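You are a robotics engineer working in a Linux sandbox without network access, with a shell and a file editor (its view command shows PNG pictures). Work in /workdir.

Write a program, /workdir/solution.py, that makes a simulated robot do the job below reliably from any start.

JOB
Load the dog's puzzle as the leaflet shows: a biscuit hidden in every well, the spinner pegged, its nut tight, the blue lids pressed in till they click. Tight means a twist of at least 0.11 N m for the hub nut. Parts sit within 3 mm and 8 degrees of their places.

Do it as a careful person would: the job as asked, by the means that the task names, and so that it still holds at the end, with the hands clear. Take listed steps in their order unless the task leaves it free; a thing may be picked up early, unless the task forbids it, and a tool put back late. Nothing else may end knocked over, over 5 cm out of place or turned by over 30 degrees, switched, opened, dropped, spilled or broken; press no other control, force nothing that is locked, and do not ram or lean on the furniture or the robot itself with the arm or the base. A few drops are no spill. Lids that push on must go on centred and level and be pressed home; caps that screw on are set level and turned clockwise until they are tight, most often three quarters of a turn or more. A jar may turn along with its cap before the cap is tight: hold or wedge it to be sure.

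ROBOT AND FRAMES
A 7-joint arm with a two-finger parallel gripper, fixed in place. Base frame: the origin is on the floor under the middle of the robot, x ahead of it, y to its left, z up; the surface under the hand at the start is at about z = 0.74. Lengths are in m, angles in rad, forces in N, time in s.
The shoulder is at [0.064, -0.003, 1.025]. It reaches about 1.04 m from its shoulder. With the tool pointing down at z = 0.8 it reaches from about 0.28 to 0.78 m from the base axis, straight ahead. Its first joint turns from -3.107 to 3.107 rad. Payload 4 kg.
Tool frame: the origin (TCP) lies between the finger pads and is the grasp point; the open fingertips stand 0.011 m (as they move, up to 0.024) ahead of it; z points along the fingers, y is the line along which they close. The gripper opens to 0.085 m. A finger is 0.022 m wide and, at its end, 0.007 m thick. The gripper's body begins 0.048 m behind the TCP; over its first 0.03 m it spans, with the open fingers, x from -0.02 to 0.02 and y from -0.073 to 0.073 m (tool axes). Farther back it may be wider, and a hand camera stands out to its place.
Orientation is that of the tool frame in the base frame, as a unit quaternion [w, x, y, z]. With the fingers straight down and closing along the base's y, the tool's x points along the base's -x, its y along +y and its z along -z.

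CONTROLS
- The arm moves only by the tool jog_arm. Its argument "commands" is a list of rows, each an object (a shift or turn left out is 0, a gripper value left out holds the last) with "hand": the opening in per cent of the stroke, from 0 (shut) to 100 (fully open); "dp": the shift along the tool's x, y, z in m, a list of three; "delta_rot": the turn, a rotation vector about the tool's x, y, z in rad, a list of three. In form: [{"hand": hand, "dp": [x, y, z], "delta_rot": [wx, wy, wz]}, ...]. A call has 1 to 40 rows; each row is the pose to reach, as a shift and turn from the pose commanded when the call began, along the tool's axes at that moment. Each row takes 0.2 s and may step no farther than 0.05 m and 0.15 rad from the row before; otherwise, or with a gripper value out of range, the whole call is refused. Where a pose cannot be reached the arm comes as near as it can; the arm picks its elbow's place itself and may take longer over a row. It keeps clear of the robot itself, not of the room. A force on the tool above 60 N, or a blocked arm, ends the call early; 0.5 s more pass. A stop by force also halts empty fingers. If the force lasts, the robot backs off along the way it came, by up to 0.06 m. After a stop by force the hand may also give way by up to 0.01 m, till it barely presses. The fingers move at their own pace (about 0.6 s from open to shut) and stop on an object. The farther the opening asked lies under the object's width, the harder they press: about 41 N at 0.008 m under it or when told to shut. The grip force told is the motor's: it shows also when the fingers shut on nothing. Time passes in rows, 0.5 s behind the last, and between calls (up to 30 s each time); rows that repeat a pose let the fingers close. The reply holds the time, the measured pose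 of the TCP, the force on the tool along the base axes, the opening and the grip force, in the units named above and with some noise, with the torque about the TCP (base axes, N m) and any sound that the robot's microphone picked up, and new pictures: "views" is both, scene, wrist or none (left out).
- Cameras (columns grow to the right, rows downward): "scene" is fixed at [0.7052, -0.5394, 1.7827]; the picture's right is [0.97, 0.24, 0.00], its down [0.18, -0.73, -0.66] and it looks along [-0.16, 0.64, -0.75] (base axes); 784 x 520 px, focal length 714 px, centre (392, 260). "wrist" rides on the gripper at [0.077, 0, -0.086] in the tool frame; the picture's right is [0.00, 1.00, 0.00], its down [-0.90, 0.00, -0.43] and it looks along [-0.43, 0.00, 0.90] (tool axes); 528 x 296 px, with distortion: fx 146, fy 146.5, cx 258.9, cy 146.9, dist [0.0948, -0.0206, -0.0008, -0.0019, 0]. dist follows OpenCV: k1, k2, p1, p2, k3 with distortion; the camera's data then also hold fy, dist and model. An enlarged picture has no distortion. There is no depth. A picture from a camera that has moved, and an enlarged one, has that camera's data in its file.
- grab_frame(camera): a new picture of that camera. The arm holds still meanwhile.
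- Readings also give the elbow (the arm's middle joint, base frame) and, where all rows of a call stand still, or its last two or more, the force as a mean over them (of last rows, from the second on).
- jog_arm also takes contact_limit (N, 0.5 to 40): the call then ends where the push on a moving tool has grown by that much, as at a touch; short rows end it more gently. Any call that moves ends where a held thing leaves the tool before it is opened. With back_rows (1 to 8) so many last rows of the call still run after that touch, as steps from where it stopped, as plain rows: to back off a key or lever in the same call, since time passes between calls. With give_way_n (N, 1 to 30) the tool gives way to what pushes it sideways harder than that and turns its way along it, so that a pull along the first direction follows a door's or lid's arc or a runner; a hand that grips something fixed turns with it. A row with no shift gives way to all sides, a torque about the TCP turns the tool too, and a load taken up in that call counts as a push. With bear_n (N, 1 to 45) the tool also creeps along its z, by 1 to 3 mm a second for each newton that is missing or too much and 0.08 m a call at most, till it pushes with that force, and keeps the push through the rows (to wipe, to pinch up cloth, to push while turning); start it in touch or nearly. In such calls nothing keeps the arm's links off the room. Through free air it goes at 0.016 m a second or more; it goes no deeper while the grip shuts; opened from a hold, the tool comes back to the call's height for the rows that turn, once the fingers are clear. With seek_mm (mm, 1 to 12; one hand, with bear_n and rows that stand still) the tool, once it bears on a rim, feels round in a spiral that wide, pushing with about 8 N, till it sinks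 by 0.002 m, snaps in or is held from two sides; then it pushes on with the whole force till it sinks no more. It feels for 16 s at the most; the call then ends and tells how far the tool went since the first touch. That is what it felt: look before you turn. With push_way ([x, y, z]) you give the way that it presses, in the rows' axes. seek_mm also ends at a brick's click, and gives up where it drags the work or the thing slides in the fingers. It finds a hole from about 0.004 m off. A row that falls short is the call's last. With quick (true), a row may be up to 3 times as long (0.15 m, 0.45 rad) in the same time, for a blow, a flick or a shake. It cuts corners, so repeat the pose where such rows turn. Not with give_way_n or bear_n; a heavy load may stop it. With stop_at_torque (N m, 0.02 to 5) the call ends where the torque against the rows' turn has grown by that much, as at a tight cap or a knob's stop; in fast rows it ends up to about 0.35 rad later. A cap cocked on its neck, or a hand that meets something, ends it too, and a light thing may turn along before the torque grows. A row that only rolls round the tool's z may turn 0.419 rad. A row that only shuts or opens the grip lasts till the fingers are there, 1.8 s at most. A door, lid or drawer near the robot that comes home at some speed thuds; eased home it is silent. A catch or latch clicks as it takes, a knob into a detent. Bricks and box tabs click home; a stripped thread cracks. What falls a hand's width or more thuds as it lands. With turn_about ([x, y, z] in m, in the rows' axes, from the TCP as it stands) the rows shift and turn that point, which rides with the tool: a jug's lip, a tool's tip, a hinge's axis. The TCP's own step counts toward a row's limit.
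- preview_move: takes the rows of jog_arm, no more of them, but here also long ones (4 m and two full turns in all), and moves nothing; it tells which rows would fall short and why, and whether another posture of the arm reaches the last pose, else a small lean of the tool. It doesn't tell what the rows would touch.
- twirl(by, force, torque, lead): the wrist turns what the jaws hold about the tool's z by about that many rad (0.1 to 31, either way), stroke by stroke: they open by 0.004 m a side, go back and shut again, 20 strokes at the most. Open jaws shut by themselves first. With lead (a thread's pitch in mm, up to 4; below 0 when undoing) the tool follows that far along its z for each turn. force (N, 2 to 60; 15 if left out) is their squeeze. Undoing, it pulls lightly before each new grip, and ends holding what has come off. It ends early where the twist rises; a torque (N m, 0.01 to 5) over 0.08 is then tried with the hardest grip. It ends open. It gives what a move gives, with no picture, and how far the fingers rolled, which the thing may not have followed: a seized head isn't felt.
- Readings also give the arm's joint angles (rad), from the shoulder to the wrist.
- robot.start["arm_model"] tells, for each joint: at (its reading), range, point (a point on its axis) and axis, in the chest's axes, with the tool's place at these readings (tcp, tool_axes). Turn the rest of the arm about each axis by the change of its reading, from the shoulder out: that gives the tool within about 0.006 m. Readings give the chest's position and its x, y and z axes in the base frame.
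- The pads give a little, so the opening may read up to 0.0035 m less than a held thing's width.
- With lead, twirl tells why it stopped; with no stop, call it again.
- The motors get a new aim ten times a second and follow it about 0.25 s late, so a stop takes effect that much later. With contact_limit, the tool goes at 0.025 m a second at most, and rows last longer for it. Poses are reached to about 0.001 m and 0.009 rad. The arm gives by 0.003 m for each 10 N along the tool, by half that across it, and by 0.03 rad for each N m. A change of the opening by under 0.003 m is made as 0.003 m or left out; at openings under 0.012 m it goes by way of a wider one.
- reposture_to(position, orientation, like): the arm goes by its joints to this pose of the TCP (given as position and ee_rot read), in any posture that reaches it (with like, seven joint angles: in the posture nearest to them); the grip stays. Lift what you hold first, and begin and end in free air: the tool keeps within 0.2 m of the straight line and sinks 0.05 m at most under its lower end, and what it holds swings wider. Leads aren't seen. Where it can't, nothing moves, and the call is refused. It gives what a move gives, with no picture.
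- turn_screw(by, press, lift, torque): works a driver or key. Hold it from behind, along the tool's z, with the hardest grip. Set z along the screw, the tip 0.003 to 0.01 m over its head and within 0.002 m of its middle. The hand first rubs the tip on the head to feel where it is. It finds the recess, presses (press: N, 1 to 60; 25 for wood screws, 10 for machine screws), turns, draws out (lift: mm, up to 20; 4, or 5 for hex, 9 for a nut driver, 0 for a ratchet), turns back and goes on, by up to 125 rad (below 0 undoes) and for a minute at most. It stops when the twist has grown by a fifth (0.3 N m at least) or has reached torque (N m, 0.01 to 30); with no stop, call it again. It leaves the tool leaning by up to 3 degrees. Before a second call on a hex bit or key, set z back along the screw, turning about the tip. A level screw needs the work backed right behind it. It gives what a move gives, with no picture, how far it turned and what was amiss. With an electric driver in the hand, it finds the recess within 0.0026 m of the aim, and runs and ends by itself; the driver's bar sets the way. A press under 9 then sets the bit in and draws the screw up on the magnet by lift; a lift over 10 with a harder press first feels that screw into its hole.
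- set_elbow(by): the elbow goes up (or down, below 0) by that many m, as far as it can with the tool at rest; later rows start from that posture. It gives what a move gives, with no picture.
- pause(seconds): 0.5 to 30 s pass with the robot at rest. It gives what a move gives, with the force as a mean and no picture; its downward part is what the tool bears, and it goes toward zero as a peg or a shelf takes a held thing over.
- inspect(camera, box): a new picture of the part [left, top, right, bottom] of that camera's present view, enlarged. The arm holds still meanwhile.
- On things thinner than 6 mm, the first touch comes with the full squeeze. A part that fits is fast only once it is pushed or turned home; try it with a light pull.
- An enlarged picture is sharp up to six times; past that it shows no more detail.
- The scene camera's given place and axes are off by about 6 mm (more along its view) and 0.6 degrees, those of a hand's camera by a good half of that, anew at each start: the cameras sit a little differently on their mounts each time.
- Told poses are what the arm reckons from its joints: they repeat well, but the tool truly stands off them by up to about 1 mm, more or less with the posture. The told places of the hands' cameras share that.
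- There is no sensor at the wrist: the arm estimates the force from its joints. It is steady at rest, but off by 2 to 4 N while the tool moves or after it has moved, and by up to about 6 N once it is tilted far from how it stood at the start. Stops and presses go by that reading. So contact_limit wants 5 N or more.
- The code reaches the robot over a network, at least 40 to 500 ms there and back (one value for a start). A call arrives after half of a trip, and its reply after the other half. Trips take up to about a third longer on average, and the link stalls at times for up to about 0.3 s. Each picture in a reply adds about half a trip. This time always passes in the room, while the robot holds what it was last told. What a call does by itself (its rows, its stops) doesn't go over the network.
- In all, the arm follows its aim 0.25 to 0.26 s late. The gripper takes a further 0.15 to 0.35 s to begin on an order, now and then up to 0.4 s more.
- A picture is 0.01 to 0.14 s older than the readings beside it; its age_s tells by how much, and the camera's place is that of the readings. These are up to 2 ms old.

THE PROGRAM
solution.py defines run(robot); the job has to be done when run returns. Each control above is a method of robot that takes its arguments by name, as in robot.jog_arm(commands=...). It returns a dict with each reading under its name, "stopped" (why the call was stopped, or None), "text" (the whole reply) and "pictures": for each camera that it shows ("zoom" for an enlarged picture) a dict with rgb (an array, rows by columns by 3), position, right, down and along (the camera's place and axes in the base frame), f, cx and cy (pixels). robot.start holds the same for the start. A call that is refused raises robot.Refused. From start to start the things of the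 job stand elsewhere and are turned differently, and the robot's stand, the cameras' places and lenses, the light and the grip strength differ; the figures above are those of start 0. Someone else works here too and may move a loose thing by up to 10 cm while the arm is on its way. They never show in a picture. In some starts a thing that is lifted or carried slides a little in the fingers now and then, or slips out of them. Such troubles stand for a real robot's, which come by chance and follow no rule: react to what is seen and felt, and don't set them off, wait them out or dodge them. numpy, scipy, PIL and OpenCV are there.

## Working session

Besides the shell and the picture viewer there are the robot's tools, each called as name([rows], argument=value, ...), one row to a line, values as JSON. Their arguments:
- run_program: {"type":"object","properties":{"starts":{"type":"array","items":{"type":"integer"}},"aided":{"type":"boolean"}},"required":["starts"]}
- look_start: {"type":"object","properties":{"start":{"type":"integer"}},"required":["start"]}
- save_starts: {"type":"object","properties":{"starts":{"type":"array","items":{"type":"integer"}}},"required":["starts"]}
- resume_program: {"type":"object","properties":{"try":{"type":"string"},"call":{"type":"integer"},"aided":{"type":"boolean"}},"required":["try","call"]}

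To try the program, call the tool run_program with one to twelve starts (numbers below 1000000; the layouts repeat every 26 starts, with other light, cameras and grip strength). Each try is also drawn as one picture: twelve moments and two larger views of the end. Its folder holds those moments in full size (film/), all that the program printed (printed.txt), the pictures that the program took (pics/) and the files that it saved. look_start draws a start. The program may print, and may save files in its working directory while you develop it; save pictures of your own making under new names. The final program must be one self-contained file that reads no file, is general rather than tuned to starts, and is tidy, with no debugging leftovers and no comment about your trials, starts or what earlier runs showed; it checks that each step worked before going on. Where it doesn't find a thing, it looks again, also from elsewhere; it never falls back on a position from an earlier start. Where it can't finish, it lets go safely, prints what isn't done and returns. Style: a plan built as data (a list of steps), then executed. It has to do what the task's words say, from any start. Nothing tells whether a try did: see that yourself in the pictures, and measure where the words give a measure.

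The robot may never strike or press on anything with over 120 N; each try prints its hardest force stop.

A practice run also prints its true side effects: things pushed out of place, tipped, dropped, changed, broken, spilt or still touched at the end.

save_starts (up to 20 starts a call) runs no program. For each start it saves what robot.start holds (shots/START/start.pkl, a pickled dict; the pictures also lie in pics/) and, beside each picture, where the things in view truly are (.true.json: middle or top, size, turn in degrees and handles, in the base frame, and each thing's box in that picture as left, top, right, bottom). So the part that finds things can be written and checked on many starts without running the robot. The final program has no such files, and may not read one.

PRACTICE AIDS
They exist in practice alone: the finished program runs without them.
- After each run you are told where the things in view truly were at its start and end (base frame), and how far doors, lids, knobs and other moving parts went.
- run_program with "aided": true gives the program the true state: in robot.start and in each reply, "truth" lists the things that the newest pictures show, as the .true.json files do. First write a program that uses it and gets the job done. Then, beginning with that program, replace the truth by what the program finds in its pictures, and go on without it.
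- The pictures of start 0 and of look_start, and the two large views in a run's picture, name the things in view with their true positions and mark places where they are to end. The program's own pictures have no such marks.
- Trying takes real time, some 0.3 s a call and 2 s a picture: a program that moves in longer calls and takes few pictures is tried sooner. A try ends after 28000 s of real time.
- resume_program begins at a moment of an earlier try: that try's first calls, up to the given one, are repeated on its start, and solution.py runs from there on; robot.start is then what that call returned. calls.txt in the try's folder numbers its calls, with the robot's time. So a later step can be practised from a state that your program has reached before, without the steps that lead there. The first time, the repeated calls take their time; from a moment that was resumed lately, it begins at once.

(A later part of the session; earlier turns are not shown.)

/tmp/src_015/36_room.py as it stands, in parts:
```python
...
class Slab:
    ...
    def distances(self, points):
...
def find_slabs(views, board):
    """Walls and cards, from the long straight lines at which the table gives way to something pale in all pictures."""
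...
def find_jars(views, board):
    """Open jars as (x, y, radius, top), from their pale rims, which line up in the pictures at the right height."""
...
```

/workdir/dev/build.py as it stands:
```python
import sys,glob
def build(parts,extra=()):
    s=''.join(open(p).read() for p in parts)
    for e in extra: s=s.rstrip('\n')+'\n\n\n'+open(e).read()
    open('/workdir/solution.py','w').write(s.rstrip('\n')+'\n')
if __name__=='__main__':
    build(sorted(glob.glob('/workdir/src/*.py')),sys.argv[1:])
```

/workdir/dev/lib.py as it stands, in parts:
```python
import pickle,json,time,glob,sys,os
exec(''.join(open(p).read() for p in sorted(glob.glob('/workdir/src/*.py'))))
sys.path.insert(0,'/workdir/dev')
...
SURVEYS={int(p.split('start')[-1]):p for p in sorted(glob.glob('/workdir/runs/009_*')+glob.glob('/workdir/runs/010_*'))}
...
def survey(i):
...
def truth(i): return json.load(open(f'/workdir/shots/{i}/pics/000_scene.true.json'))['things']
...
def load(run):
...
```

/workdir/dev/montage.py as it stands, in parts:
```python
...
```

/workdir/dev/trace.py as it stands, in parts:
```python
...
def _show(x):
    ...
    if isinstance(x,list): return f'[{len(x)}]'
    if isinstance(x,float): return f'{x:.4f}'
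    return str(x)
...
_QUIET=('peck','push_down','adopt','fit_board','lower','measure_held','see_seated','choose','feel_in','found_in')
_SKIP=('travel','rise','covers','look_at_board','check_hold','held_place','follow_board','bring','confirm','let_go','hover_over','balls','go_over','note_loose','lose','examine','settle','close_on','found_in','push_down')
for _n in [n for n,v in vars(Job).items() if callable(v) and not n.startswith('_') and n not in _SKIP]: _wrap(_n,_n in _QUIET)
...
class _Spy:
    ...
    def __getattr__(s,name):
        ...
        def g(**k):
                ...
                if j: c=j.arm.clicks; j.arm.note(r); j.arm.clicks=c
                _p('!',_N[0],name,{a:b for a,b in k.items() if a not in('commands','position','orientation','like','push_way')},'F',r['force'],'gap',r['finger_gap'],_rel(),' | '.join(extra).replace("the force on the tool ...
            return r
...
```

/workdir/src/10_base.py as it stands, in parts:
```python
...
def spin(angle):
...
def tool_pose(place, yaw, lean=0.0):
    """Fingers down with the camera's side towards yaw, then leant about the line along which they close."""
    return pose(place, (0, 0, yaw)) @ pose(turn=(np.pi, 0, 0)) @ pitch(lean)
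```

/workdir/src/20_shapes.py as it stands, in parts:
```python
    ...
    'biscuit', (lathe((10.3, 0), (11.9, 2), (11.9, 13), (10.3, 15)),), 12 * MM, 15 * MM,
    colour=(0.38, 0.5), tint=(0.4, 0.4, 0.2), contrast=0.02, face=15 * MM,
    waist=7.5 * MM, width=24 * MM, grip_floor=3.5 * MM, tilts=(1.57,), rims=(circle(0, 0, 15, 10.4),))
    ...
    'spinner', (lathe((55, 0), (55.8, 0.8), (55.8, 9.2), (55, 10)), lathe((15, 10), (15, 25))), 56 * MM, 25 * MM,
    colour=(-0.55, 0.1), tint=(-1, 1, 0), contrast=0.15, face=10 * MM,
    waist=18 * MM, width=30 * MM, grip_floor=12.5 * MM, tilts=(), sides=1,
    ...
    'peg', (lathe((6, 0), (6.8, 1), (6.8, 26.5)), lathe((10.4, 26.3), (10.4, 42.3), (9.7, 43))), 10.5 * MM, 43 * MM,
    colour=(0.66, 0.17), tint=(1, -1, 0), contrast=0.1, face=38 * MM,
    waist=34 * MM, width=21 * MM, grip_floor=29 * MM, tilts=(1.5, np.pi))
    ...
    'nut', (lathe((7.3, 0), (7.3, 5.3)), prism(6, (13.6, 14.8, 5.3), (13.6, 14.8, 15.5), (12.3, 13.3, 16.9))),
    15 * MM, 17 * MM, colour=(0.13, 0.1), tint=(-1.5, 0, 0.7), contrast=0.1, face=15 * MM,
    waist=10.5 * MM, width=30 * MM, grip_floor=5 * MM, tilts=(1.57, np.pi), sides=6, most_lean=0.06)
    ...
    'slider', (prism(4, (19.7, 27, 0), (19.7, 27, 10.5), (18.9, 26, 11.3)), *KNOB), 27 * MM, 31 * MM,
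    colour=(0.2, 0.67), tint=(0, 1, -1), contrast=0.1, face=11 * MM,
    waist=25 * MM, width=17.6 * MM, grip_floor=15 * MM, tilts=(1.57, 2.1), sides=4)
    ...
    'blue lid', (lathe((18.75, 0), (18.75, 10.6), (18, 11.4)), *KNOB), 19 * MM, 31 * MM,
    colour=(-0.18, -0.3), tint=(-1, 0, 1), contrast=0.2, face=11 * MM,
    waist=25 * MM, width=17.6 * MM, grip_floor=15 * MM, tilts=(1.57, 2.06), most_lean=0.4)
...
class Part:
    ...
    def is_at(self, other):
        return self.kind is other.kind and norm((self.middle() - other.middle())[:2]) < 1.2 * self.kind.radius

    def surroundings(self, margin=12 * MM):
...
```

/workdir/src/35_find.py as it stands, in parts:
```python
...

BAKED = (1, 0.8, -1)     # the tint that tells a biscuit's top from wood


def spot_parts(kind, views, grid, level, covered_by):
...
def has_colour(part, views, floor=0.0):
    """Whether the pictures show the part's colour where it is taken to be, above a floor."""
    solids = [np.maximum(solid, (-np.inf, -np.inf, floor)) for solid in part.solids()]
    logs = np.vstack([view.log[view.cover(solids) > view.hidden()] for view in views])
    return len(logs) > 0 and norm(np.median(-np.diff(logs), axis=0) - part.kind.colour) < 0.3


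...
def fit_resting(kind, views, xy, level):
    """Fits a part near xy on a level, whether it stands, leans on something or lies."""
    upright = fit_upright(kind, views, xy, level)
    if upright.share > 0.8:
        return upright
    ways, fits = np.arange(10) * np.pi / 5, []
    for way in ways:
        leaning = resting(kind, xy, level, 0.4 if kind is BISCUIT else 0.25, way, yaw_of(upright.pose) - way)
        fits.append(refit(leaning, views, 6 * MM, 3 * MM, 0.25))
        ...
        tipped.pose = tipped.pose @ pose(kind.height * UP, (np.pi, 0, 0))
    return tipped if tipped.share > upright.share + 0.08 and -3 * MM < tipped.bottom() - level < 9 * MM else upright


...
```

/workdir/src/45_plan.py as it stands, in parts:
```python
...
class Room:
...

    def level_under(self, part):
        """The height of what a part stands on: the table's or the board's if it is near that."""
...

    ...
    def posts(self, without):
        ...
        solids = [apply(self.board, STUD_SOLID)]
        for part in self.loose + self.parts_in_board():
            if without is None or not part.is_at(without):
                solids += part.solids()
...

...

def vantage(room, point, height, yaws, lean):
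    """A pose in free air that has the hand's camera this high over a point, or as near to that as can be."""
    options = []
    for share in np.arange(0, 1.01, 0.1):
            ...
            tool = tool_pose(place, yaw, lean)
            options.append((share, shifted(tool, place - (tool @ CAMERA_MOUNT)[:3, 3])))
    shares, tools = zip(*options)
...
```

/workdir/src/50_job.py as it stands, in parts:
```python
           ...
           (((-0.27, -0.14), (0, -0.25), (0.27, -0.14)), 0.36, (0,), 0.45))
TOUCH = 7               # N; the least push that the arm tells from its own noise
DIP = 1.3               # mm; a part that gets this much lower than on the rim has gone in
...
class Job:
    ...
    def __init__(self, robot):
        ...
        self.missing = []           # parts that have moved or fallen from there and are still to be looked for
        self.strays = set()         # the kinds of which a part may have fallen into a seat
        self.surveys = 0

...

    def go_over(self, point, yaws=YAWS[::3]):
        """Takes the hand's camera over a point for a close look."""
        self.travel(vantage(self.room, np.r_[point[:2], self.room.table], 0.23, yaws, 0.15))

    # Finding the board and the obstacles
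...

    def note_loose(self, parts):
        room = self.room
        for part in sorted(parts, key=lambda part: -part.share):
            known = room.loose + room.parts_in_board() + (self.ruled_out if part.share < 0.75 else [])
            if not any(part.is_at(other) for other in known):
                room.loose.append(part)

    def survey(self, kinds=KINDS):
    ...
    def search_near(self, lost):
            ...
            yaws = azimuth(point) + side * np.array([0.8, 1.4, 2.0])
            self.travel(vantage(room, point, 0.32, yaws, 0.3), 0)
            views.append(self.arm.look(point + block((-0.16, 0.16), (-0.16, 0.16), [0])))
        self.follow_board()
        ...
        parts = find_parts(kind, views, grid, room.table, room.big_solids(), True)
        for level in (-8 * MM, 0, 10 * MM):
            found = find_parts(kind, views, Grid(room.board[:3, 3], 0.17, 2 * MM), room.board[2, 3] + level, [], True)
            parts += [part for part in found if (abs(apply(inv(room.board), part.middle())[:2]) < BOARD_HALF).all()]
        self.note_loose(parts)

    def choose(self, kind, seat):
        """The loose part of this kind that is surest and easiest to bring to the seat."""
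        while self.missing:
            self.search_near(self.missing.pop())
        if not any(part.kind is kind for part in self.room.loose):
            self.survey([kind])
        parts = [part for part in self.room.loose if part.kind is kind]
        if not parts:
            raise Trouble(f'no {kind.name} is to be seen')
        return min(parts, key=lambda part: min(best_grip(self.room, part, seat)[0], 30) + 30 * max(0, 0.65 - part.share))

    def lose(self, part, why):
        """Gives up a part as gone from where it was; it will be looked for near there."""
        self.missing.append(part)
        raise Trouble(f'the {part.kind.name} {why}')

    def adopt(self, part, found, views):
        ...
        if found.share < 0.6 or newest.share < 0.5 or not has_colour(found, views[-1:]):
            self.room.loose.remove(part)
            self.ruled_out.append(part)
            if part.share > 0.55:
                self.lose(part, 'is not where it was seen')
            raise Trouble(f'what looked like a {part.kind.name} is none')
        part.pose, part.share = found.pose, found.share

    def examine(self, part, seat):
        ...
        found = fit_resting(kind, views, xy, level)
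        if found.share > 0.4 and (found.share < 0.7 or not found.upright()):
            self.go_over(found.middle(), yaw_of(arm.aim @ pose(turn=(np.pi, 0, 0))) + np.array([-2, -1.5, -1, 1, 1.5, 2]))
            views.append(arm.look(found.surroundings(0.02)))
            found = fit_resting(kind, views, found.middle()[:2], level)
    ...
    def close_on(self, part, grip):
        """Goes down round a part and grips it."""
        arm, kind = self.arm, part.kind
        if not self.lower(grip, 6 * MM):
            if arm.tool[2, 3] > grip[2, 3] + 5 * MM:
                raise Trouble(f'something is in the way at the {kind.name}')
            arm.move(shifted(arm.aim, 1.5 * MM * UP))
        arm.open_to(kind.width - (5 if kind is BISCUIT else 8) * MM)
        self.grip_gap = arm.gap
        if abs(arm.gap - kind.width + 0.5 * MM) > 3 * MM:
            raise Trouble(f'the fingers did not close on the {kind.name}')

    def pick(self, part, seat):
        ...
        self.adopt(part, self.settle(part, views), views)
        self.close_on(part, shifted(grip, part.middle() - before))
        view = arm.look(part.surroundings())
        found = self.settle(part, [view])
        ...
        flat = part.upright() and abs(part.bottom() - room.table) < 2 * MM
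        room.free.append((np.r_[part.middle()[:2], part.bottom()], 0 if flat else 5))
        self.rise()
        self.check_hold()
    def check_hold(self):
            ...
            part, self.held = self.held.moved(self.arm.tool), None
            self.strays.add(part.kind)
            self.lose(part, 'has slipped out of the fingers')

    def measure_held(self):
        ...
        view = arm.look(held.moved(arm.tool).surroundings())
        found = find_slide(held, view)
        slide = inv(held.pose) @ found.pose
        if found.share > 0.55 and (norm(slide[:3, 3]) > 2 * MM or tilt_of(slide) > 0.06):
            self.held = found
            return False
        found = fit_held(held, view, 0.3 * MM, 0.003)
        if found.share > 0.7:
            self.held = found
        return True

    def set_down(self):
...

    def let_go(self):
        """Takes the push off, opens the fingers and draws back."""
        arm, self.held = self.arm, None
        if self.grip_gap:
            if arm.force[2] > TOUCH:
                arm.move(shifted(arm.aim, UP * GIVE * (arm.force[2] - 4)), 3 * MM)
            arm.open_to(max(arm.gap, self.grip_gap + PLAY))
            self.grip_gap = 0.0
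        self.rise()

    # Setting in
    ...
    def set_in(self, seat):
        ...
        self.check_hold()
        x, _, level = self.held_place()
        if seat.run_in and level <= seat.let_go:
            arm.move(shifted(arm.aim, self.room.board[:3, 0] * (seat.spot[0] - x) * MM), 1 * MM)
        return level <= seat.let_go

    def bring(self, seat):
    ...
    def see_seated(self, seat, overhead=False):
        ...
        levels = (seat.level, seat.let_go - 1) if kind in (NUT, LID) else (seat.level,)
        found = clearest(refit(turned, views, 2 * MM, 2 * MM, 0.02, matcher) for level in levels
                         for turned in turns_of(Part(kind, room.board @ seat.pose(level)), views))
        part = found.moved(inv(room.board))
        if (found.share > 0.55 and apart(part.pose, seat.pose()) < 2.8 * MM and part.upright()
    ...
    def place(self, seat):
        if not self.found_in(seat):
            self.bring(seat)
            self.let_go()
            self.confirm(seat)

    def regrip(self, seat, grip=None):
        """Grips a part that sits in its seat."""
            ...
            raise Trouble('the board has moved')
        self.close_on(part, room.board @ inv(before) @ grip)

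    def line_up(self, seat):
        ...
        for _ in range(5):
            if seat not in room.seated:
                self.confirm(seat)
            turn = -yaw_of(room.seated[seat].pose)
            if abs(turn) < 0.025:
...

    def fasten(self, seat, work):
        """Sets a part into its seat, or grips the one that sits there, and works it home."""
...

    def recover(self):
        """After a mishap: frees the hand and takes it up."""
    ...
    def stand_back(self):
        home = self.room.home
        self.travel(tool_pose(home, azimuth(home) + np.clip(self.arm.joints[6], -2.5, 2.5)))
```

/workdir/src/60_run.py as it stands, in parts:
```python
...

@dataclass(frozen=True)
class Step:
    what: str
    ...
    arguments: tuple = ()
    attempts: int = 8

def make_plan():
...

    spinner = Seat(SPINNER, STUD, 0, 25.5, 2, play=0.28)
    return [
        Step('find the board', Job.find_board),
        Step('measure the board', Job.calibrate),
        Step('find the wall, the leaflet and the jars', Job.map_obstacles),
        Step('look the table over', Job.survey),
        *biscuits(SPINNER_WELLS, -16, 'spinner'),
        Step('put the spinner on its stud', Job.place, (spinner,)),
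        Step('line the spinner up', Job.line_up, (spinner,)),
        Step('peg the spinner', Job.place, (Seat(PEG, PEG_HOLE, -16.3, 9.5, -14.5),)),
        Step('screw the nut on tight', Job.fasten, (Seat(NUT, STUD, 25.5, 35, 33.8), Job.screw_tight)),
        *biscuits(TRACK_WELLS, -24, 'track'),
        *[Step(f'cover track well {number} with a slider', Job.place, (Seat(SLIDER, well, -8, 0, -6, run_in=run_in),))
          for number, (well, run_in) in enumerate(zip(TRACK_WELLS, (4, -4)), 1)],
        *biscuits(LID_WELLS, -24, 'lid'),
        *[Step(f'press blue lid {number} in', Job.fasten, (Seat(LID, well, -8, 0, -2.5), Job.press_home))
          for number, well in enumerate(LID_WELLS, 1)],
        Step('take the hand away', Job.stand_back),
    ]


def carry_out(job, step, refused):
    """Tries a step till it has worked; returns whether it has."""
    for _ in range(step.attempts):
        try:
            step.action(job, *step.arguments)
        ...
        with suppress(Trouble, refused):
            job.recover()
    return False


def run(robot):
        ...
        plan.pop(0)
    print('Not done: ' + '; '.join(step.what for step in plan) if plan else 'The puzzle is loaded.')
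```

View /workdir/tmp/m.png

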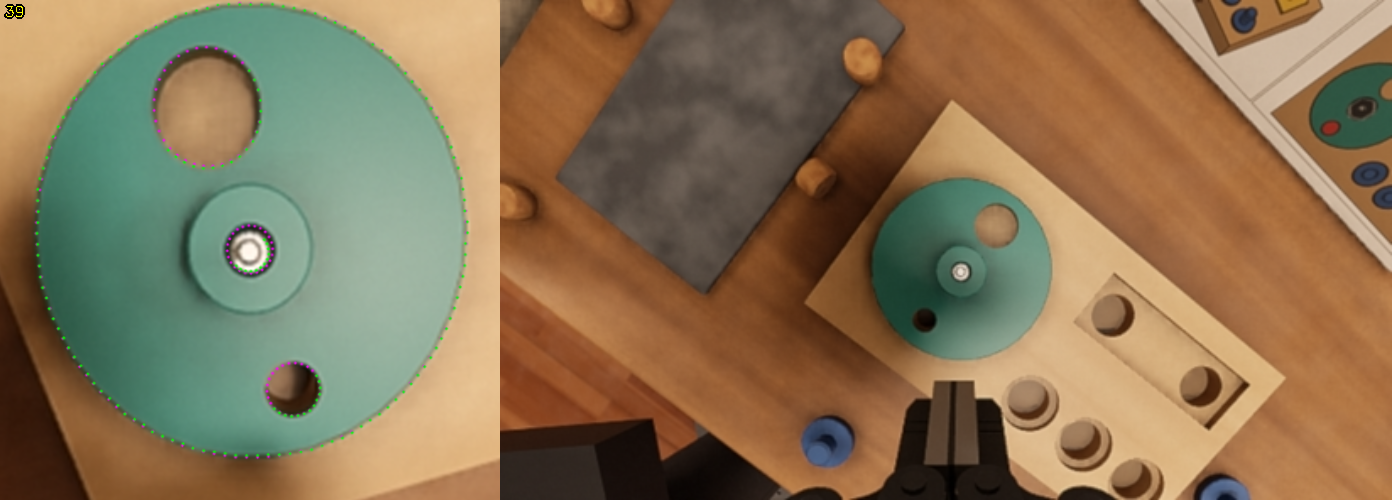

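```bash
cd /workdir/dev && cat > t_colour.py <<'E'
exec(open('lib.py').read())
from collections import defaultdict
S=defaultdict(list)
def col(part,views):
    logs=np.vstack([v.log[v.cover(part.solids())>v.hidden()] for v in views])
    return np.r_[np.median(-np.diff(logs),axis=0),np.median(logs.mean(1))]
for i in sorted(SURVEYS):
    board,V=survey(i)
    for t in truth(i):
        if 'centre' not in t: continue
        k=NAMES.get(t['name'])
        if k is None and not any(w in t['name'] for w in('lid','cap','knob')): continue
        if t.get('tilt',0)>5: continue
        p=resting(k or LID,t['centre'],t['centre'][2]-(k or LID).height/2 if k else 0.7403)
        for v in showing(V['tile'],p): S[t['name']].append(col(p,[v]))
for r in ('016_start0','016_start3','016_start5','016_start10'):
    d=load(r)
    for l in d['log']:
        if l['tag'] not in('examine','pick','see_seated') or not l['truth']: continue
        ts=l['truth']['things'] if isinstance(l['truth'],dict) else l['truth']
        for t in ts:
            k=NAMES.get(t['name'])
            if k is None or 'centre' not in t or t.get('tilt',0)>5: continue
            p=resting(k,t['centre'],t['centre'][2]-k.height/2)
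            if k is SPINNER or t['centre'][2]<0.765:
                for v in showing([l['view']],p): S[t['name']+' close'].append(col(p,[v]))
pickle.dump(dict(S),open('/workdir/tmp/colours.pkl','wb'))
for n in sorted(S):
    a=np.array(S[n]); print(f'{n:24s}',len(a),*[np.percentile(a[:,j],[0,5,50,95,100]).round(2) for j in range(3)])
E
python t_colour.py
```

```text
dog biscuit              162 [0.23 0.28 0.34 0.41 0.45] [0.4  0.42 0.46 0.51 0.54] [4.46 4.63 4.89 5.13 5.3 ]
dog biscuit close        127 [-0.59 -0.55  0.34  0.45  0.48] [-0.21 -0.17  0.44  0.53  0.98] [3.85 4.06 4.68 5.1  5.23]
hub nut                  27 [0.05 0.06 0.09 0.14 0.15] [0.03 0.04 0.07 0.11 0.13] [3.83 4.09 4.76 5.09 5.15]
hub nut close            9 [0.07 0.08 0.1  0.15 0.18] [0.06 0.06 0.06 0.12 0.14] [3.65 3.65 3.91 4.37 4.39]
lock peg                 24 [0.35 0.38 0.6  0.81 0.84] [0.06 0.09 0.23 0.29 0.3 ] [4.32 4.42 4.93 5.29 5.31]
lock peg close           9 [0.62 0.65 0.92 0.97 0.97] [0.1  0.1  0.16 0.21 0.22] [3.94 3.97 4.28 4.66 4.88]
pop lid                  67 [-0.22 -0.19 -0.13 -0.03 -0.02] [-0.3  -0.27 -0.21 -0.1  -0.09] [4.35 4.68 4.93 5.2  5.39]
pop lid close            2 [-0.21 -0.21 -0.2  -0.19 -0.19] [-0.29 -0.29 -0.27 -0.24 -0.24] [4.4  4.42 4.55 4.69 4.7 ]
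spinner lid              33 [-0.59 -0.58 -0.53 -0.35 -0.28] [0.06 0.07 0.09 0.13 0.13] [4.8  4.84 4.93 5.18 5.25]
spinner lid close        19 [-0.58 -0.54 -0.36 -0.27 -0.24] [0.07 0.07 0.11 0.18 0.18] [4.17 4.22 4.59 4.99 5.05]
square slider            49 [0.03 0.1  0.14 0.26 0.29] [0.3  0.33 0.59 0.78 0.86] [4.64 4.92 5.15 5.38 5.51]
square slider close      38 [0.16 0.23 0.28 0.29 0.32] [0.63 0.64 0.78 0.88 0.92] [4.59 4.62 4.69 4.83 5.07]
```

```bash
cd /workdir && grep -h -o "heard[^|]*" runs/01[3-6]*/trace.txt | sort | uniq -c; grep -h -B3 "snap" runs/015_start15/trace.txt runs/016_start3/trace.txt | cut -c1-140; cd dev; cat > t_flip.py <<'E'
exec(open('lib.py').read())
def both(kind,views,xy,level):
    up=fit_upright(kind,views,xy,level)
    fl=clearest(refit(resting(kind,xy,level,np.pi,way),views,6*MM,1*MM,0.01) for way in np.arange(0,1.05,0.35)/1)
    return f'up {up.share:.2f} z {1000*(up.bottom()-level):.1f} flip {fl.share:.2f} z {1000*(fl.bottom()-level):.1f}'
for r in ('016_start5','016_start0','016_start3'):
    d=load(r); L=d['log']; n=0
    for i,l in enumerate(L):
        if l['tag'] not in('examine','search_near') or not l['truth'] or i+1>=len(L) or L[i+1]['tag'] not in('pick','search_near'): continue
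        ts=l['truth']['things'] if isinstance(l['truth'],dict) else l['truth']
        for t in ts:
            k=NAMES.get(t['name'])
            if k in(NUT,PEG) and t['centre'][2]<0.765:
                V=[l['view'],L[i+1]['view']]; p=resting(k,t['centre'],0.7403)
                if len(showing(V,p))==2 and n<8:
                    n+=1
                    lv=l['board'][2,3]-BOARD_THICKNESS
                    print(r,i,l['tag'],k.name,t['tilt'],'| one:',both(k,V[:1],t['centre'],lv),'| two:',both(k,V,t['centre'],lv))
E
python t_flip.py
```

```text
      3 heard: snap
    peck [0. 0.] True [ 18.9 -39.8  -2.6] [-0.4 -0.  59.9] F [1.6 0.2 1.9]
  ! 732 jog_arm {'bear_n': 15} F [-2.7, -3.5, 13.6] gap 0.0176 [ 18.9 -40.1  -3.1] [-0.1 -0.2 59.8] 
  ! 733 jog_arm {'bear_n': 25} F [-6.7, -5.8, 22.7] gap 0.0176 [ 18.5 -41.4  -4.2] [-0.1 -0.4 59.8] 
  ! 734 jog_arm {'bear_n': 35} F [-5.2, -7.3, 24.6] gap 0.0176 [ 18.6 -40.7 -11. ] [-0.  -0.1 59.8] heard: snap
--
    fit_board [-0.  -0.1 -0. ] [-0.   0.  -0.1]
    peck [0. 0.] True [ 65.  -39.6  -3.2] [-0.  -0.1 39.8] F [2.4 0.1 1.2]
  ! 763 jog_arm {'bear_n': 15} F [-0.5, -2.2, 9.2] gap 0.0176 [ 65.2 -39.6  -6.1] [-0.  -0.1 39.8] 
  ! 764 jog_arm {'bear_n': 25} F [-5.3, -6.0, 22.4] gap 0.0176 [ 65.1 -39.9  -7.5] [ 0.1 -0.1 39.8] heard: snap
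--
  press_home t=850 call=436
    ! 437 jog_arm {'bear_n': 15} F [-3.0, -1.6, 13.4] gap 0.0176  
    ! 438 jog_arm {'bear_n': 25} F [-3.5, -1.5, 18.0] gap 0.0176  
    ! 439 jog_arm {'bear_n': 35} F [-8.3, -6.7, 28.9] gap 0.0176  heard: snap
016_start5 46 examine peg 0 | one: up 0.99 z 0.9 flip 0.34 z 0.2 | two: up 0.63 z 0.7 flip 0.29 z 0.4
016_start5 47 search_near peg 0 | one: up 0.47 z -0.0 flip 0.75 z -0.0 | two: up 0.70 z -0.3 flip 0.82 z 0.1
016_start5 77 examine peg 0 | one: up 0.96 z 0.7 flip 0.37 z 0.1 | two: up 0.99 z 0.6 flip 0.32 z 0.2
016_start5 83 examine nut 0 | one: up 0.96 z 0.1 flip 0.83 z 1.9 | two: up 0.90 z -0.3 flip 0.91 z 3.4
016_start5 87 examine nut 0 | one: up 0.84 z 0.4 flip 0.68 z 1.1 | two: up 0.87 z -0.0 flip 0.87 z 2.8
016_start5 106 examine nut 180 | one: up 0.86 z -1.1 flip 0.93 z 0.5 | two: up 0.72 z -2.1 flip 0.89 z 0.0
016_start5 108 search_near nut 180 | one: up 1.00 z 0.1 flip 1.00 z 0.2 | two: up 1.00 z 0.3 flip 1.00 z 0.4
016_start5 111 examine nut 180 | one: up 0.86 z -1.0 flip 0.94 z 0.5 | two: up 0.67 z -2.6 flip 0.87 z -0.6
016_start0 40 examine peg 0 | one: up 1.00 z 0.7 flip 0.29 z 0.2 | two: up 0.70 z 0.7 flip 0.25 z 0.5
016_start0 41 search_near peg 0 | one: up 0.57 z -0.3 flip 1.00 z -0.0 | two: up 0.51 z -0.5 flip 0.99 z -0.0
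016_start0 41 search_near nut 0 | one: up 1.00 z 0.0 flip 1.00 z 0.1 | two: up 1.00 z 0.1 flip 1.00 z 0.2
016_start0 44 examine peg 0 | one: up 0.98 z 0.3 flip 0.36 z 0.2 | two: up 1.00 z -0.2 flip 0.31 z 0.9
016_start0 50 examine nut 0 | one: up 0.99 z 0.8 flip 0.88 z 2.4 | two: up 0.91 z -0.2 flip 0.92 z 2.8
016_start3 46 examine peg 0 | one: up 1.00 z 0.4 flip 0.34 z 0.2 | two: up 0.96 z -0.8 flip 0.34 z -0.1
016_start3 52 examine nut 0 | one: up 1.00 z 0.3 flip 0.93 z 2.0 | two: up 0.92 z 0.3 flip 0.92 z 3.4
```

```bash
cd /workdir/dev; python - <<'E'
exec(open('lib.py').read())
ims=[]
for r,i,xy in (('016_start0',41,(0.491,0.253)),('016_start0',42,(0.491,0.253)),('016_start5',47,(0.615,-0.123)),('016_start5',48,(0.615,-0.123))):
    d=load(r); l=d['log'][i]; v=l['view']; lv=l['board'][2,3]-BOARD_THICKNESS
    g=resting(PEG,xy,lv); a=refit(g,[v],12*MM,1*MM,0.002); b=refit(g,[v],5*MM,1*MM,0.002); c=refit(g,[v],2*MM,1*MM,0.002)
    print([round(x.share,2) for x in (a,b,c)],[((x.middle()-g.middle())*1000).round(1) for x in (a,b,c)])
    ims+= [crop(v,a,f'{i} 12',300,8),crop(v,c,f'{i} 2',300,8)]
montage(ims,4,'/workdir/tmp/m.png',1)
E
```

```text
[np.float64(0.55), np.float64(0.55), np.float64(0.45)] [array([-0.9, -0.5, -0.1]), array([ 0.9,  1.4, -0.1]), array([-0.2, -0.5, -0.1])]
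[np.float64(0.55), np.float64(0.57), np.float64(0.57)] [array([-0.4, -0.7, -0.1]), array([-0.4, -0.7, -0.1]), array([-0.4, -0.6, -0.1])]
[np.float64(0.5), np.float64(0.4), np.float64(0.5)] [array([-1.5, -1.5, -0. ]), array([-1.2, -1.5, -0. ]), array([ 0.2, -0.1, -0.1])]
[np.float64(0.95), np.float64(0.95), np.float64(0.95)] [array([ 0.2, -0.4, -0.1]), array([ 0.2, -0.3, -0.1]), array([ 0.2, -0.3, -0.1])]
```

View /workdir/tmp/m.png

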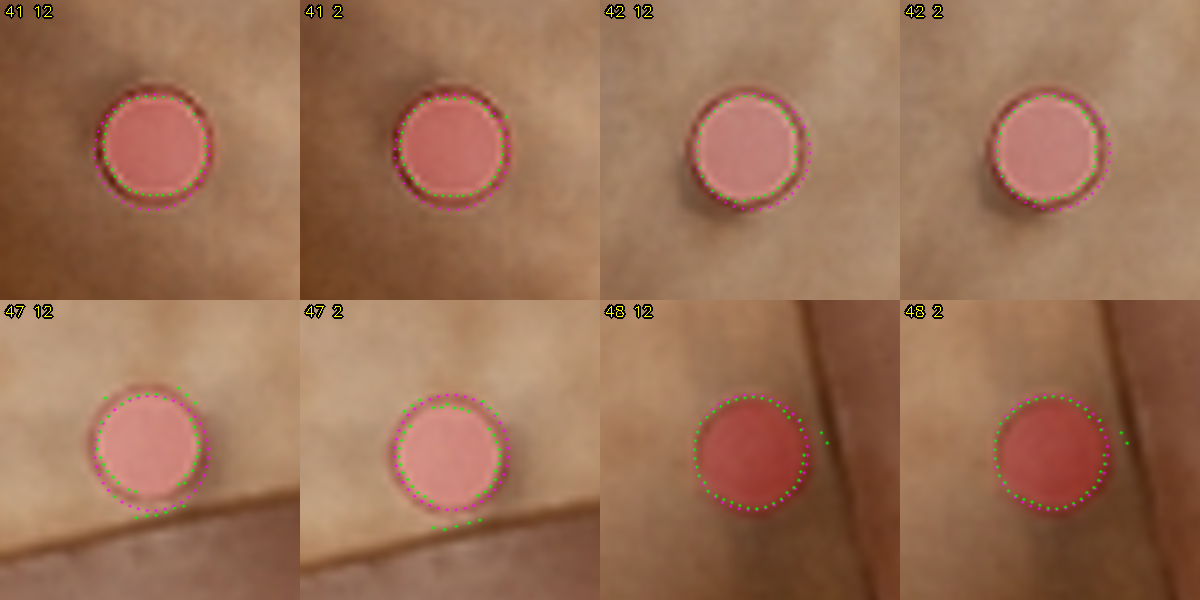

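```bash
cd /workdir && cp -r src /tmp/src_016 && python - <<'E'
import re
def sub(path, old, new, n=1):
    s=open(path).read()
    assert s.count(old)>=1, (path, old)
    assert n==0 or s.count(old)==n, (path, old, s.count(old))
    open(path,'w').write(s.replace(old,new))
S='src/20_shapes.py'
sub(S,'colour=(0.38, 0.5)','colour=(0.35, 0.46)')
sub(S,'colour=(-0.55, 0.1)','colour=(-0.48, 0.1)')
sub(S,'colour=(0.66, 0.17)','colour=(0.64, 0.18)')
sub(S,'colour=(0.13, 0.1)','colour=(0.1, 0.08)')
sub(S,'colour=(0.2, 0.67)','colour=(0.18, 0.58)')
sub(S,'colour=(-0.18, -0.3)','colour=(-0.15, -0.23)')
F='src/35_find.py'
sub(F,"BAKED = (1, 0.8, -1)     # the tint that tells a biscuit's top from wood\n",
"BAKED = (1, 0.8, -1)                # the tint that tells a biscuit's top from wood\nWHITE = np.array([0.08, 0.06])      # its colour in the room's light\n")
sub(F,'''    """Whether the pictures show the part's colour where it is taken to be, above a floor."""
''','''    """Whether the pictures show the part's colour, paler or deeper, where it is taken to be and above a floor."""
''')
sub(F,'''    return len(logs) > 0 and norm(np.median(-np.diff(logs), axis=0) - part.kind.colour) < 0.3
''','''    shades = WHITE + np.linspace(0.75, 1.5, 6)[:, None] * (part.kind.colour - WHITE)
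    return len(logs) > 0 and norm(np.median(-np.diff(logs), axis=0) - shades, axis=1).min() < 0.2
''')
sub(F,'''    upright = fit_upright(kind, views, xy, level)
    if upright.share > 0.8:
        return upright
''','''    flat = fit_upright(kind, views, xy, level)
    if kind is NUT:
        over = clearest(refit(resting(kind, xy, level, np.pi, way), views, 5 * MM, 1 * MM, 0.002) for way in (0, 0.35, 0.7))
        flat = max(flat, over, key=lambda part: part.share - 50 * abs(part.bottom() - level) + 0.02 * part.upright())
    if flat.share > 0.8:
        return flat
''')
sub(F,'yaw_of(upright.pose) - way','yaw_of(flat.pose) - way')
sub(F,"    return tipped if tipped.share > upright.share + 0.08 and -3 * MM < tipped.bottom() - level < 9 * MM else upright",
      "    return tipped if tipped.share > flat.share + 0.08 and -3 * MM < tipped.bottom() - level < 9 * MM else flat")
P='src/45_plan.py'
sub(P,'''    def level_under(self, part):''','''    def on_board(self, part):
        return (abs(apply(inv(self.board), part.middle())[:2]) < BOARD_HALF).all()

    def level_under(self, part):''')
sub(P,'''        for part in self.loose + self.parts_in_board():
''','''        for part in [part for part in self.loose if not self.on_board(part)] + self.parts_in_board():
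''')
sub(P,'''def vantage(room, point, height, yaws, lean):
    """A pose in free air that has the hand's camera this high over a point, or as near to that as can be."""
''','''def vantage(room, point, height, yaws, lean, aside=0.0):
    """A pose in free air that has the hand's camera this high over a point and so far aside, or near to that."""
''')
sub(P,"shifted(tool, place - (tool @ CAMERA_MOUNT)[:3, 3])","shifted(tool, place + aside * heading(yaw) - (tool @ CAMERA_MOUNT)[:3, 3])")
sub(S,'''        return self.kind is other.kind and norm((self.middle() - other.middle())[:2]) < 1.2 * self.kind.radius
''','''        way, kind = self.middle() - other.middle(), self.kind
        return kind is other.kind and norm(way[:2]) < 1.2 * kind.radius and abs(way[2]) < 0.85 * kind.height
''')
J='src/50_job.py'
sub(J,'''        self.strays = set()         # the kinds of which a part may have fallen into a seat
''','''        self.strays = set()         # the kinds of which a part has been lost, and may lie anyhow or in a seat
        self.clicks_before = {}     # for each lid's seat, how many clicks had been heard when its turn came
''')
sub(J,'''    def go_over(self, point, yaws=YAWS[::3]):
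        """Takes the hand's camera over a point for a close look."""
        self.travel(vantage(self.room, np.r_[point[:2], self.room.table], 0.23, yaws, 0.15))
''','''    def go_over(self, point, yaws=YAWS[::3], aside=0.0):
        """Takes the hand's camera over a point for a close look."""
        self.travel(vantage(self.room, np.r_[point[:2], self.room.table], 0.23, yaws, 0.15, aside))
''')
sub(J,'''    def note_loose(self, parts):
        room = self.room
        for part in sorted(parts, key=lambda part: -part.share):
            known = room.loose + room.parts_in_board() + (self.ruled_out if part.share < 0.75 else [])
            if not any(part.is_at(other) for other in known):
                room.loose.append(part)
''','''    def doubts(self, part):
        return sum(part.is_at(other) for other in self.ruled_out)

    def note_loose(self, parts):
        room = self.room
        for part in sorted(parts, key=lambda part: -part.share):
            known = any(part.is_at(other) for other in room.loose + room.parts_in_board())
            if not known and (part.share > 0.75 or not self.doubts(part)):
                room.loose.append(part)
''')
sub(J,'''            self.travel(vantage(room, point, 0.32, yaws, 0.3), 0)
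''','''            self.travel(vantage(room, point, 0.3, yaws, 0.15, 0.08), 0)
''')
sub(J,'''        for level in (-8 * MM, 0, 10 * MM):
            found = find_parts(kind, views, Grid(room.board[:3, 3], 0.17, 2 * MM), room.board[2, 3] + level, [], True)
            parts += [part for part in found if (abs(apply(inv(room.board), part.middle())[:2]) < BOARD_HALF).all()]
''','''        for x, level, half in BOARD_LEVELS:
            middle = apply(room.board, (x, 0, level))
            found = find_parts(kind, views, Grid(middle, half + kind.radius + 0.01, 2 * MM), middle[2], [], True)
            parts += [part for part in found if room.on_board(part) and norm((part.middle() - middle)[:2]) < half]
''')
sub(J,'''TOUCH = 7 ''','''# Where a part may come to lie on the board: the place along it, the level, and how far round there.
BOARD_LEVELS = ((0, 0, 0.16), (0.065, -0.008, 0.07), (-0.072, 0.01, 0.056))
TOUCH = 7 ''')
sub(J,'''        """The loose part of this kind that is surest and easiest to bring to the seat."""
        while self.missing:
            self.search_near(self.missing.pop())
        if not any(part.kind is kind for part in self.room.loose):
            self.survey([kind])
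        parts = [part for part in self.room.loose if part.kind is kind]
        if not parts:
            raise Trouble(f'no {kind.name} is to be seen')
        return min(parts, key=lambda part: min(best_grip(self.room, part, seat)[0], 30) + 30 * max(0, 0.65 - part.share))

    def lose(self, part, why):
        """Gives up a part as gone from where it was; it will be looked for near there."""
        self.missing.append(part)
        raise Trouble(f'the {part.kind.name} {why}')
''','''        """The loose part of this kind that is surest and easiest to bring to the seat, but first one on the board."""
        room = self.room
        while self.missing:
            self.search_near(self.missing.pop())
        if not any(part.kind is kind and self.doubts(part) < 2 for part in room.loose):
            self.survey([kind])
        parts = [part for part in room.loose if part.kind is kind]
        if not parts:
            raise Trouble(f'no {kind.name} is to be seen')
        return min(parts, key=lambda part: min(best_grip(room, part, seat)[0], 30) + 30 * max(0, 0.65 - part.share)
                   + 20 * self.doubts(part) - 30 * room.on_board(part))

    def lose(self, part, why):
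        """Gives up a part as gone from where it was; it will be looked for near there."""
        self.missing.append(part)
        self.strays.add(part.kind)
        raise Trouble(f'the {part.kind.name} {why}')

    def rule_out(self, part, why):
        """Strikes a loose part off the list, and has it looked for anew if it had been seen well."""
        self.room.loose.remove(part)
        self.ruled_out.append(part)
        if part.share > 0.55:
            self.lose(part, why)
        raise Trouble(f'what looked like a {part.kind.name} is none')
''')
sub(J,'''            self.room.loose.remove(part)
            self.ruled_out.append(part)
            if part.share > 0.55:
                self.lose(part, 'is not where it was seen')
            raise Trouble(f'what looked like a {part.kind.name} is none')
        part.pose''','''            self.rule_out(part, 'is not where it was seen')
        part.pose''')
sub(J,'''        if found.share > 0.4 and (found.share < 0.7 or not found.upright()):
            self.go_over(found.middle(), yaw_of(arm.aim @ pose(turn=(np.pi, 0, 0))) + np.array([-2, -1.5, -1, 1, 1.5, 2]))
''','''        if found.share > 0.4 and (found.share < 0.7 or not found.upright() or kind in self.strays):
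            yaws = yaw_of(arm.aim @ pose(turn=(np.pi, 0, 0))) + np.array([-2, -1.5, -1, 1, 1.5, 2])
            self.go_over(found.middle(), yaws, 0.07)
''')
sub(J,'''        """Goes down round a part and grips it."""
        arm, kind = self.arm, part.kind
        if not self.lower(grip, 6 * MM):
            if arm.tool[2, 3] > grip[2, 3] + 5 * MM:
                raise Trouble(f'something is in the way at the {kind.name}')
            arm.move(shifted(arm.aim, 1.5 * MM * UP))
        arm.open_to(kind.width - (5 if kind is BISCUIT else 8) * MM)
        self.grip_gap = arm.gap
        if abs(arm.gap - kind.width + 0.5 * MM) > 3 * MM:
            raise Trouble(f'the fingers did not close on the {kind.name}')
''','''        """Goes down round a part and grips it. Returns whether that has worked."""
        arm, kind = self.arm, part.kind
        if not self.lower(grip, 6 * MM):
            if arm.tool[2, 3] > grip[2, 3] + 5 * MM:
                return False
            arm.move(shifted(arm.aim, 1.5 * MM * UP))
        arm.open_to(kind.width - (5 if kind is BISCUIT else 8) * MM)
        self.grip_gap = arm.gap
        return abs(arm.gap - kind.width + 0.5 * MM) < 3 * MM
''')
sub(J,'''            room.loose.remove(part)
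            raise Trouble(f'the {kind.name} can not be gripped where it lies')
''','''            self.rule_out(part, 'can not be gripped where it lies')
''')
sub(J,'''        self.close_on(part, shifted(grip, part.middle() - before))
''','''        if not self.close_on(part, shifted(grip, part.middle() - before)):
            self.rule_out(part, 'did not get between the fingers')
''')
sub(J,'''        room.free.append((np.r_[part.middle()[:2], part.bottom()], 0 if flat else 5))
''','''        if not room.on_board(part):
            room.free.append((np.r_[part.middle()[:2], part.bottom()], 0 if flat else 5))
''')
sub(J,'''            self.strays.add(part.kind)
            self.lose(part, 'has slipped''','''            self.lose(part, 'has slipped''')
sub(J,'''        found = find_slide(held, view)
        slide = inv(held.pose) @ found.pose
        if found.share > 0.55 and (norm(slide[:3, 3]) > 2 * MM or tilt_of(slide) > 0.06):
            self.held = found
            return False
        found = fit_held(held, view, 0.3 * MM, 0.003)
        if found.share > 0.7:
            self.held = found
        return True
''','''        still, slid = fit_held(held, view, 0.3 * MM, 0.003), find_slide(held, view)
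        slide = inv(held.pose) @ slid.pose
        if slid.share > max(0.55, still.share + 0.06) and (norm(slide[:3, 3]) > 1.5 * MM or tilt_of(slide) > 0.04):
            self.held = slid
        elif still.share > 0.7:
            self.held = still
        return self.held is not slid
''')
sub(J,'''    def let_go(self):
        """Takes the push off, opens the fingers and draws back."""
        arm, self.held = self.arm, None
        if self.grip_gap:
            if arm.force[2] > TOUCH:
                arm.move(shifted(arm.aim, UP * GIVE * (arm.force[2] - 4)), 3 * MM)
            arm.open_to(max(arm.gap, self.grip_gap + PLAY))
            self.grip_gap = 0.0
        self.rise()
''','''    def ease(self):
        """Takes the push off."""
        arm = self.arm
        if arm.force[2] > TOUCH:
            arm.move(shifted(arm.aim, UP * GIVE * (arm.force[2] - 3)), 3 * MM)

    def release(self):
        arm, self.held = self.arm, None
        if self.grip_gap:
            self.ease()
            arm.open_to(max(arm.gap, self.grip_gap + PLAY))
            arm.aim, self.grip_gap = arm.tool, 0.0

    def let_go(self):
        self.release()
        self.rise()
''')
sub(J,'''        x, _, level = self.held_place()
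        if seat.run_in and level <= seat.let_go:
            arm.move(shifted(arm.aim, self.room.board[:3, 0] * (seat.spot[0] - x) * MM), 1 * MM)
        return level <= seat.let_go
''','''        return self.held_place()[2] <= seat.let_go

    def slide_home(self, seat):
        """Slides the held part along the track to its place, steering by the readings."""
        self.ease()
        for _ in range(4):
            wanting = seat.spot[0] - self.held_place()[0]
            if abs(wanting) > 0.8:
                self.arm.move(shifted(self.arm.aim, self.room.board[:3, 0] * np.clip(wanting, -4, 4) * MM), 2 * MM)
''')
sub(J,'''        found = clearest(refit(turned, views, 2 * MM, 2 * MM, 0.02, matcher) for level in levels
                         for turned in turns_of(Part(kind, room.board @ seat.pose(level)), views))
''','''        found = clearest(refit(turned, views, slack * MM, 2 * MM, 0.02, matcher) for level in levels for slack in (1.5, 4)
                         for turned in turns_of(Part(kind, room.board @ seat.pose(level)), views))
''')
sub(J,'''            self.bring(seat)
            self.let_go()
''','''            self.bring(seat)
            if seat.run_in:
                self.slide_home(seat)
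            self.let_go()
''')
sub(J,'''        self.close_on(part, room.board @ inv(before) @ grip)
''','''        if not self.close_on(part, room.board @ inv(before) @ grip):
            raise Trouble(f'the {part.kind.name} did not get between the fingers')
''')
s=open(J).read()
a=s.index('    def fasten(self'); b=s.index('    def recover(self')
s=s[:a]+'''    def hold_in(self, seat):
        """Sets a part into its seat and keeps hold of it, or grips the one that sits there. Returns its level."""
        if self.found_in(seat):
            self.regrip(seat)
            return self.room.seated[seat].pose[2, 3] / MM
        self.bring(seat)
        self.held = None
        return seat.let_go

    def catch_thread(self, seat):
        """Turns the nut in the fingers while it bears on the stud, so that it stays on when they open."""
        arm, stud = self.arm, self.room.board @ seat.pose()
        arm.bear(8, [arm.aim] * 5)
        rolls = np.linspace(0, np.clip(arm.joints[6] - JOINT_LOWS[6], 0, 2), 16)
        arm.bear(8, [stud @ spin(-roll) @ inv(stud) @ arm.aim for roll in np.r_[rolls, rolls[-1], rolls[-1]]])

    def screw_on(self, seat):
        arm, room = self.arm, self.room
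        if self.hold_in(seat) > seat.level + 4:
            self.catch_thread(seat)
        self.release()
        spot = (room.board @ seat.pose(seat.level + 8))[:3, 3] + UP * fingertip(NUT.width)
        for _ in range(6):
            arm.move(tool_pose(spot, yaw_of(arm.aim @ pose(turn=(np.pi, 0, 0)))), 2 * MM)
            arm.twirl(by=12, force=20, torque=NUT_TORQUE, lead=1.0)
            if 'stopped' in arm.text:
                break
        tight = 'torque asked for' in arm.text
        self.rise()
        self.confirm(seat)
        if not tight or room.seated[seat].pose[2, 3] / MM > seat.level + 4:
            raise Trouble('the nut is not down tight')

    def press_in(self, seat):
        arm = self.arm
        before = self.clicks_before.setdefault(seat, arm.clicks)
        if arm.clicks == before:
            self.hold_in(seat)
        for force in (15, 25, 35, 45, 45):
            if arm.clicks == before:
                arm.bear(force)
        if arm.clicks == before:
            arm.move(shifted(arm.aim, -UP * GIVE * (53 - arm.force[2])), 1 * MM)
        self.let_go()
        if arm.clicks == before:
            self.confirm(seat)
            raise Trouble('the lid does not click')
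        self.room.seated[seat] = Part(LID, seat.pose())

'''+s[b:]
s=s.replace('''        self.travel(tool_pose(home, azimuth(home) + np.clip(self.arm.joints[6], -2.5, 2.5)))
''','''        self.travel(tool_pose(home, azimuth(home) + np.clip(self.arm.joints[6], -2.5, 2.5)))

    def give_up(self):
        """Lays down what is still in the fingers, right where the hand is, and draws back."""
        if self.held:
            self.lower(shifted(self.arm.aim, UP * (self.room.table - self.held.moved(self.arm.tool).bottom())), 6 * MM)
            self.let_go()
        if self.room:
            self.stand_back()
''')
open(J,'w').write(s)
R='src/60_run.py'
s=open(R).read()
a=s.index("    spinner = Seat("); b=s.index("def carry_out")
s=s[:a]+'''    spinner = Seat(SPINNER, STUD, 0, 25.5, 2, play=0.28)
    peg = Seat(PEG, PEG_HOLE, -16.3, 9.5, -14.5)
    nut = Seat(NUT, STUD, 25.5, 35, 33.8)
    sliders = [Seat(SLIDER, well, -8, 0, -6, run_in=run_in) for well, run_in in zip(TRACK_WELLS, (4, -4))]
    lids = [Seat(LID, well, -8, 0, -2.5) for well in LID_WELLS]
    return [
        Step('find the board', Job.find_board),
        Step('measure the board', Job.calibrate),
        Step('find the wall, the leaflet and the jars', Job.map_obstacles),
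        Step('look the table over', Job.survey),
        *biscuits(SPINNER_WELLS, -16, 'spinner'),
        Step('put the spinner on its stud', Job.place, (spinner,)),
        Step('line the spinner up', Job.line_up, (spinner,)),
        Step('peg the spinner', Job.place, (peg,)),
        Step('screw the nut on tight', Job.screw_on, (nut,)),
        *biscuits(TRACK_WELLS, -24, 'track'),
        *[Step(f'cover track well {number} with a slider', Job.place, (seat,)) for number, seat in enumerate(sliders, 1)],
        *biscuits(LID_WELLS, -24, 'lid'),
        *[Step(f'press blue lid {number} in', Job.press_in, (seat,)) for number, seat in enumerate(lids, 1)],
        *[Step(f'see that a {seat.kind.name} is still in its place', Job.place, (seat,)) for seat in (peg, *sliders)],
        Step('take the hand away', Job.stand_back),
    ]


'''+s[b:]
s=s.replace("attempts: int = 8","attempts: int = 12")
s=s.replace('''    print('Not done: ' + '; '.join(step.what for step in plan) if plan else 'The puzzle is loaded.')
''','''    if plan:
        with suppress(Trouble, robot.Refused):
            job.give_up()
    print('Not done: ' + '; '.join(step.what for step in plan) if plan else 'The puzzle is loaded.')
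''')
open(R,'w').write(s)
E
grep -n "stopped" runs/016_start3/trace.txt | head -5; grep -n twirl runs/016_start3/calls.txt | head -2
```

```text
158:    ! 214 twirl {'by': 12, 'force': 20, 'torque': 0.18, 'lead': 1.0} F [-1.0, 0.1, -0.8] gap 0.0443  fingers rolled: 1.204 | strokes: 3 | stopped: the twist at the wrist rose to the torque asked for
211:211 380.6 s twirl
212:212 430.2 s twirl
```

```bash
cd /workdir && cat > dev/ed.py <<'E'
def sub(path, old, new, n=1):
    path='/workdir/src/'+{'B':'10_base.py','S':'20_shapes.py','V':'30_vision.py','F':'35_find.py','O':'36_room.py','A':'40_arm.py','P':'45_plan.py','J':'50_job.py','R':'60_run.py'}.get(path,path)
    s=open(path).read()
    assert s.count(old)>=1, (path, old)
    assert n==0 or s.count(old)==n, (path, old, s.count(old))
    open(path,'w').write(s.replace(old,new))
E
python - <<'E'
exec(open('dev/ed.py').read())
sub('B','''@ pose(turn=(np.pi, 0, 0)) @ pitch(lean)
''','''@ pose(turn=(np.pi, 0, 0)) @ pitch(lean)


def hand_yaw(tool):
    """The direction of the camera's side."""
    return np.arctan2(tool[0, 1], -tool[1, 1])
''')
sub('J','yaw_of(arm.aim @ pose(turn=(np.pi, 0, 0)))','hand_yaw(arm.aim)',2)
sub('J','''            yaws = hand_yaw(arm.aim) + np.array([-2, -1.5, -1, 1, 1.5, 2])
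            self.go_over(found.middle(), yaws, 0.07)
''','''            self.go_over(found.middle(), hand_yaw(arm.aim) + np.array([-2, -1.5, -1, 1, 1.5, 2]), 0.07)
''')
sub('J','''            if seat not in room.seated:
                self.confirm(seat)
''','''            self.confirm(seat)
''')
sub('J','''            self.let_go()
            self.confirm(seat)
        raise Trouble('the spinner does not line up')''','''            self.let_go()
        raise Trouble('the spinner does not line up')''')
sub('R','''    attempts: int = 12
''','''    rests_on: object = None     # an earlier step that is made sure of before this one is tried again
''')
sub('R','''    lids = [Seat(LID, well, -8, 0, -2.5) for well in LID_WELLS]
''','''    lids = [Seat(LID, well, -8, 0, -2.5) for well in LID_WELLS]
    spinner_on = Step('put the spinner on its stud', Job.place, (spinner,))
    lined_up = Step('line the spinner up', Job.line_up, (spinner,), spinner_on)
''')
sub('R','''        Step('put the spinner on its stud', Job.place, (spinner,)),
        Step('line the spinner up', Job.line_up, (spinner,)),
        Step('peg the spinner', Job.place, (peg,)),
''','''        spinner_on,
        lined_up,
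        Step('peg the spinner', Job.place, (peg,), lined_up),
''')
sub('R','range(step.attempts)','range(ATTEMPTS)')
sub('R','''            job.recover()
    return False''','''            job.recover()
        if step.rests_on and not carry_out(job, step.rests_on, refused):
            break
    return False''')
sub('R','''@dataclass(frozen=True)
class Step''','''ATTEMPTS = 12


@dataclass(frozen=True)
class Step''')
E
sed -i "s/_SKIP=('travel',/_SKIP=('doubts','ease','release','rule_out','hold_in','travel',/; s/' | '.join(extra)/'[S]' if r.get('stopped') else '',' | '.join(extra)/" dev/trace.py
sed -i "s/    if isinstance(x,float)/    if callable(x): return ''\n    if isinstance(x,float)/" dev/trace.py
cd dev && cat > t_twirl.py <<'E'
exec(open('lib.py').read())
print([round(hand_yaw(tool_pose((0,0,0),y,0.4)),2) for y in (0,1,-2,3)])
for i in sorted(SURVEYS):
    board,V=survey(i); room=Room(board)
    W=V.get('wide') or V['tile']
    room.slabs,room.jars=find_slabs(W[:3],board),find_jars(W[:3],board)
    spot=apply(board,(-0.072,0,0.0335+fingertip(0.03)))
    az=azimuth(spot)
    tools=[tool_pose(spot,az+y) for y in np.arange(-2.8,2.81,0.2)]
    c=room.clearance(tools,hand_balls(0.044),floor=0)
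    sl=min([s.distances(apply(t,hand_balls(0.044)[:,:3])).__sub__(hand_balls(0.044)[:,3]).min() for s in room.slabs for t in tools]+[1])
    print(i,len(room.slabs),len(room.jars),'slab clearance',round(sl*1000),'all',round(c.min()*1000,1),flush=True)
E
timeout 560 python t_twirl.py | paste -sd' ' | fold -w 200
```

```text
[np.float64(0.0), np.float64(1.0), np.float64(-2.0), np.float64(3.0)] 0 2 2 slab clearance 95 all 14.5 4 2 1 slab clearance 135 all 14.4 5 2 2 slab clearance 98 all 14.5 7 3 2 slab clearance 118 all 1
4.4 8 2 2 slab clearance 138 all 14.5 10 2 1 slab clearance 167 all 14.4 11 2 1 slab clearance 125 all 14.5 19 2 1 slab clearance 94 all 14.4 21 2 2 slab clearance 130 all 14.5 23 2 2 slab clearance 1
49 all 14.5 25 3 2 slab clearance 137 all 14.6
```

```bash
cd /workdir && python dev/build.py dev/trace.py && python -c "import ast;ast.parse(open('solution.py').read())" && python -c "
exec(open('solution.py').read()); print(len(make_plan()))"
```

```text
(no output)
```

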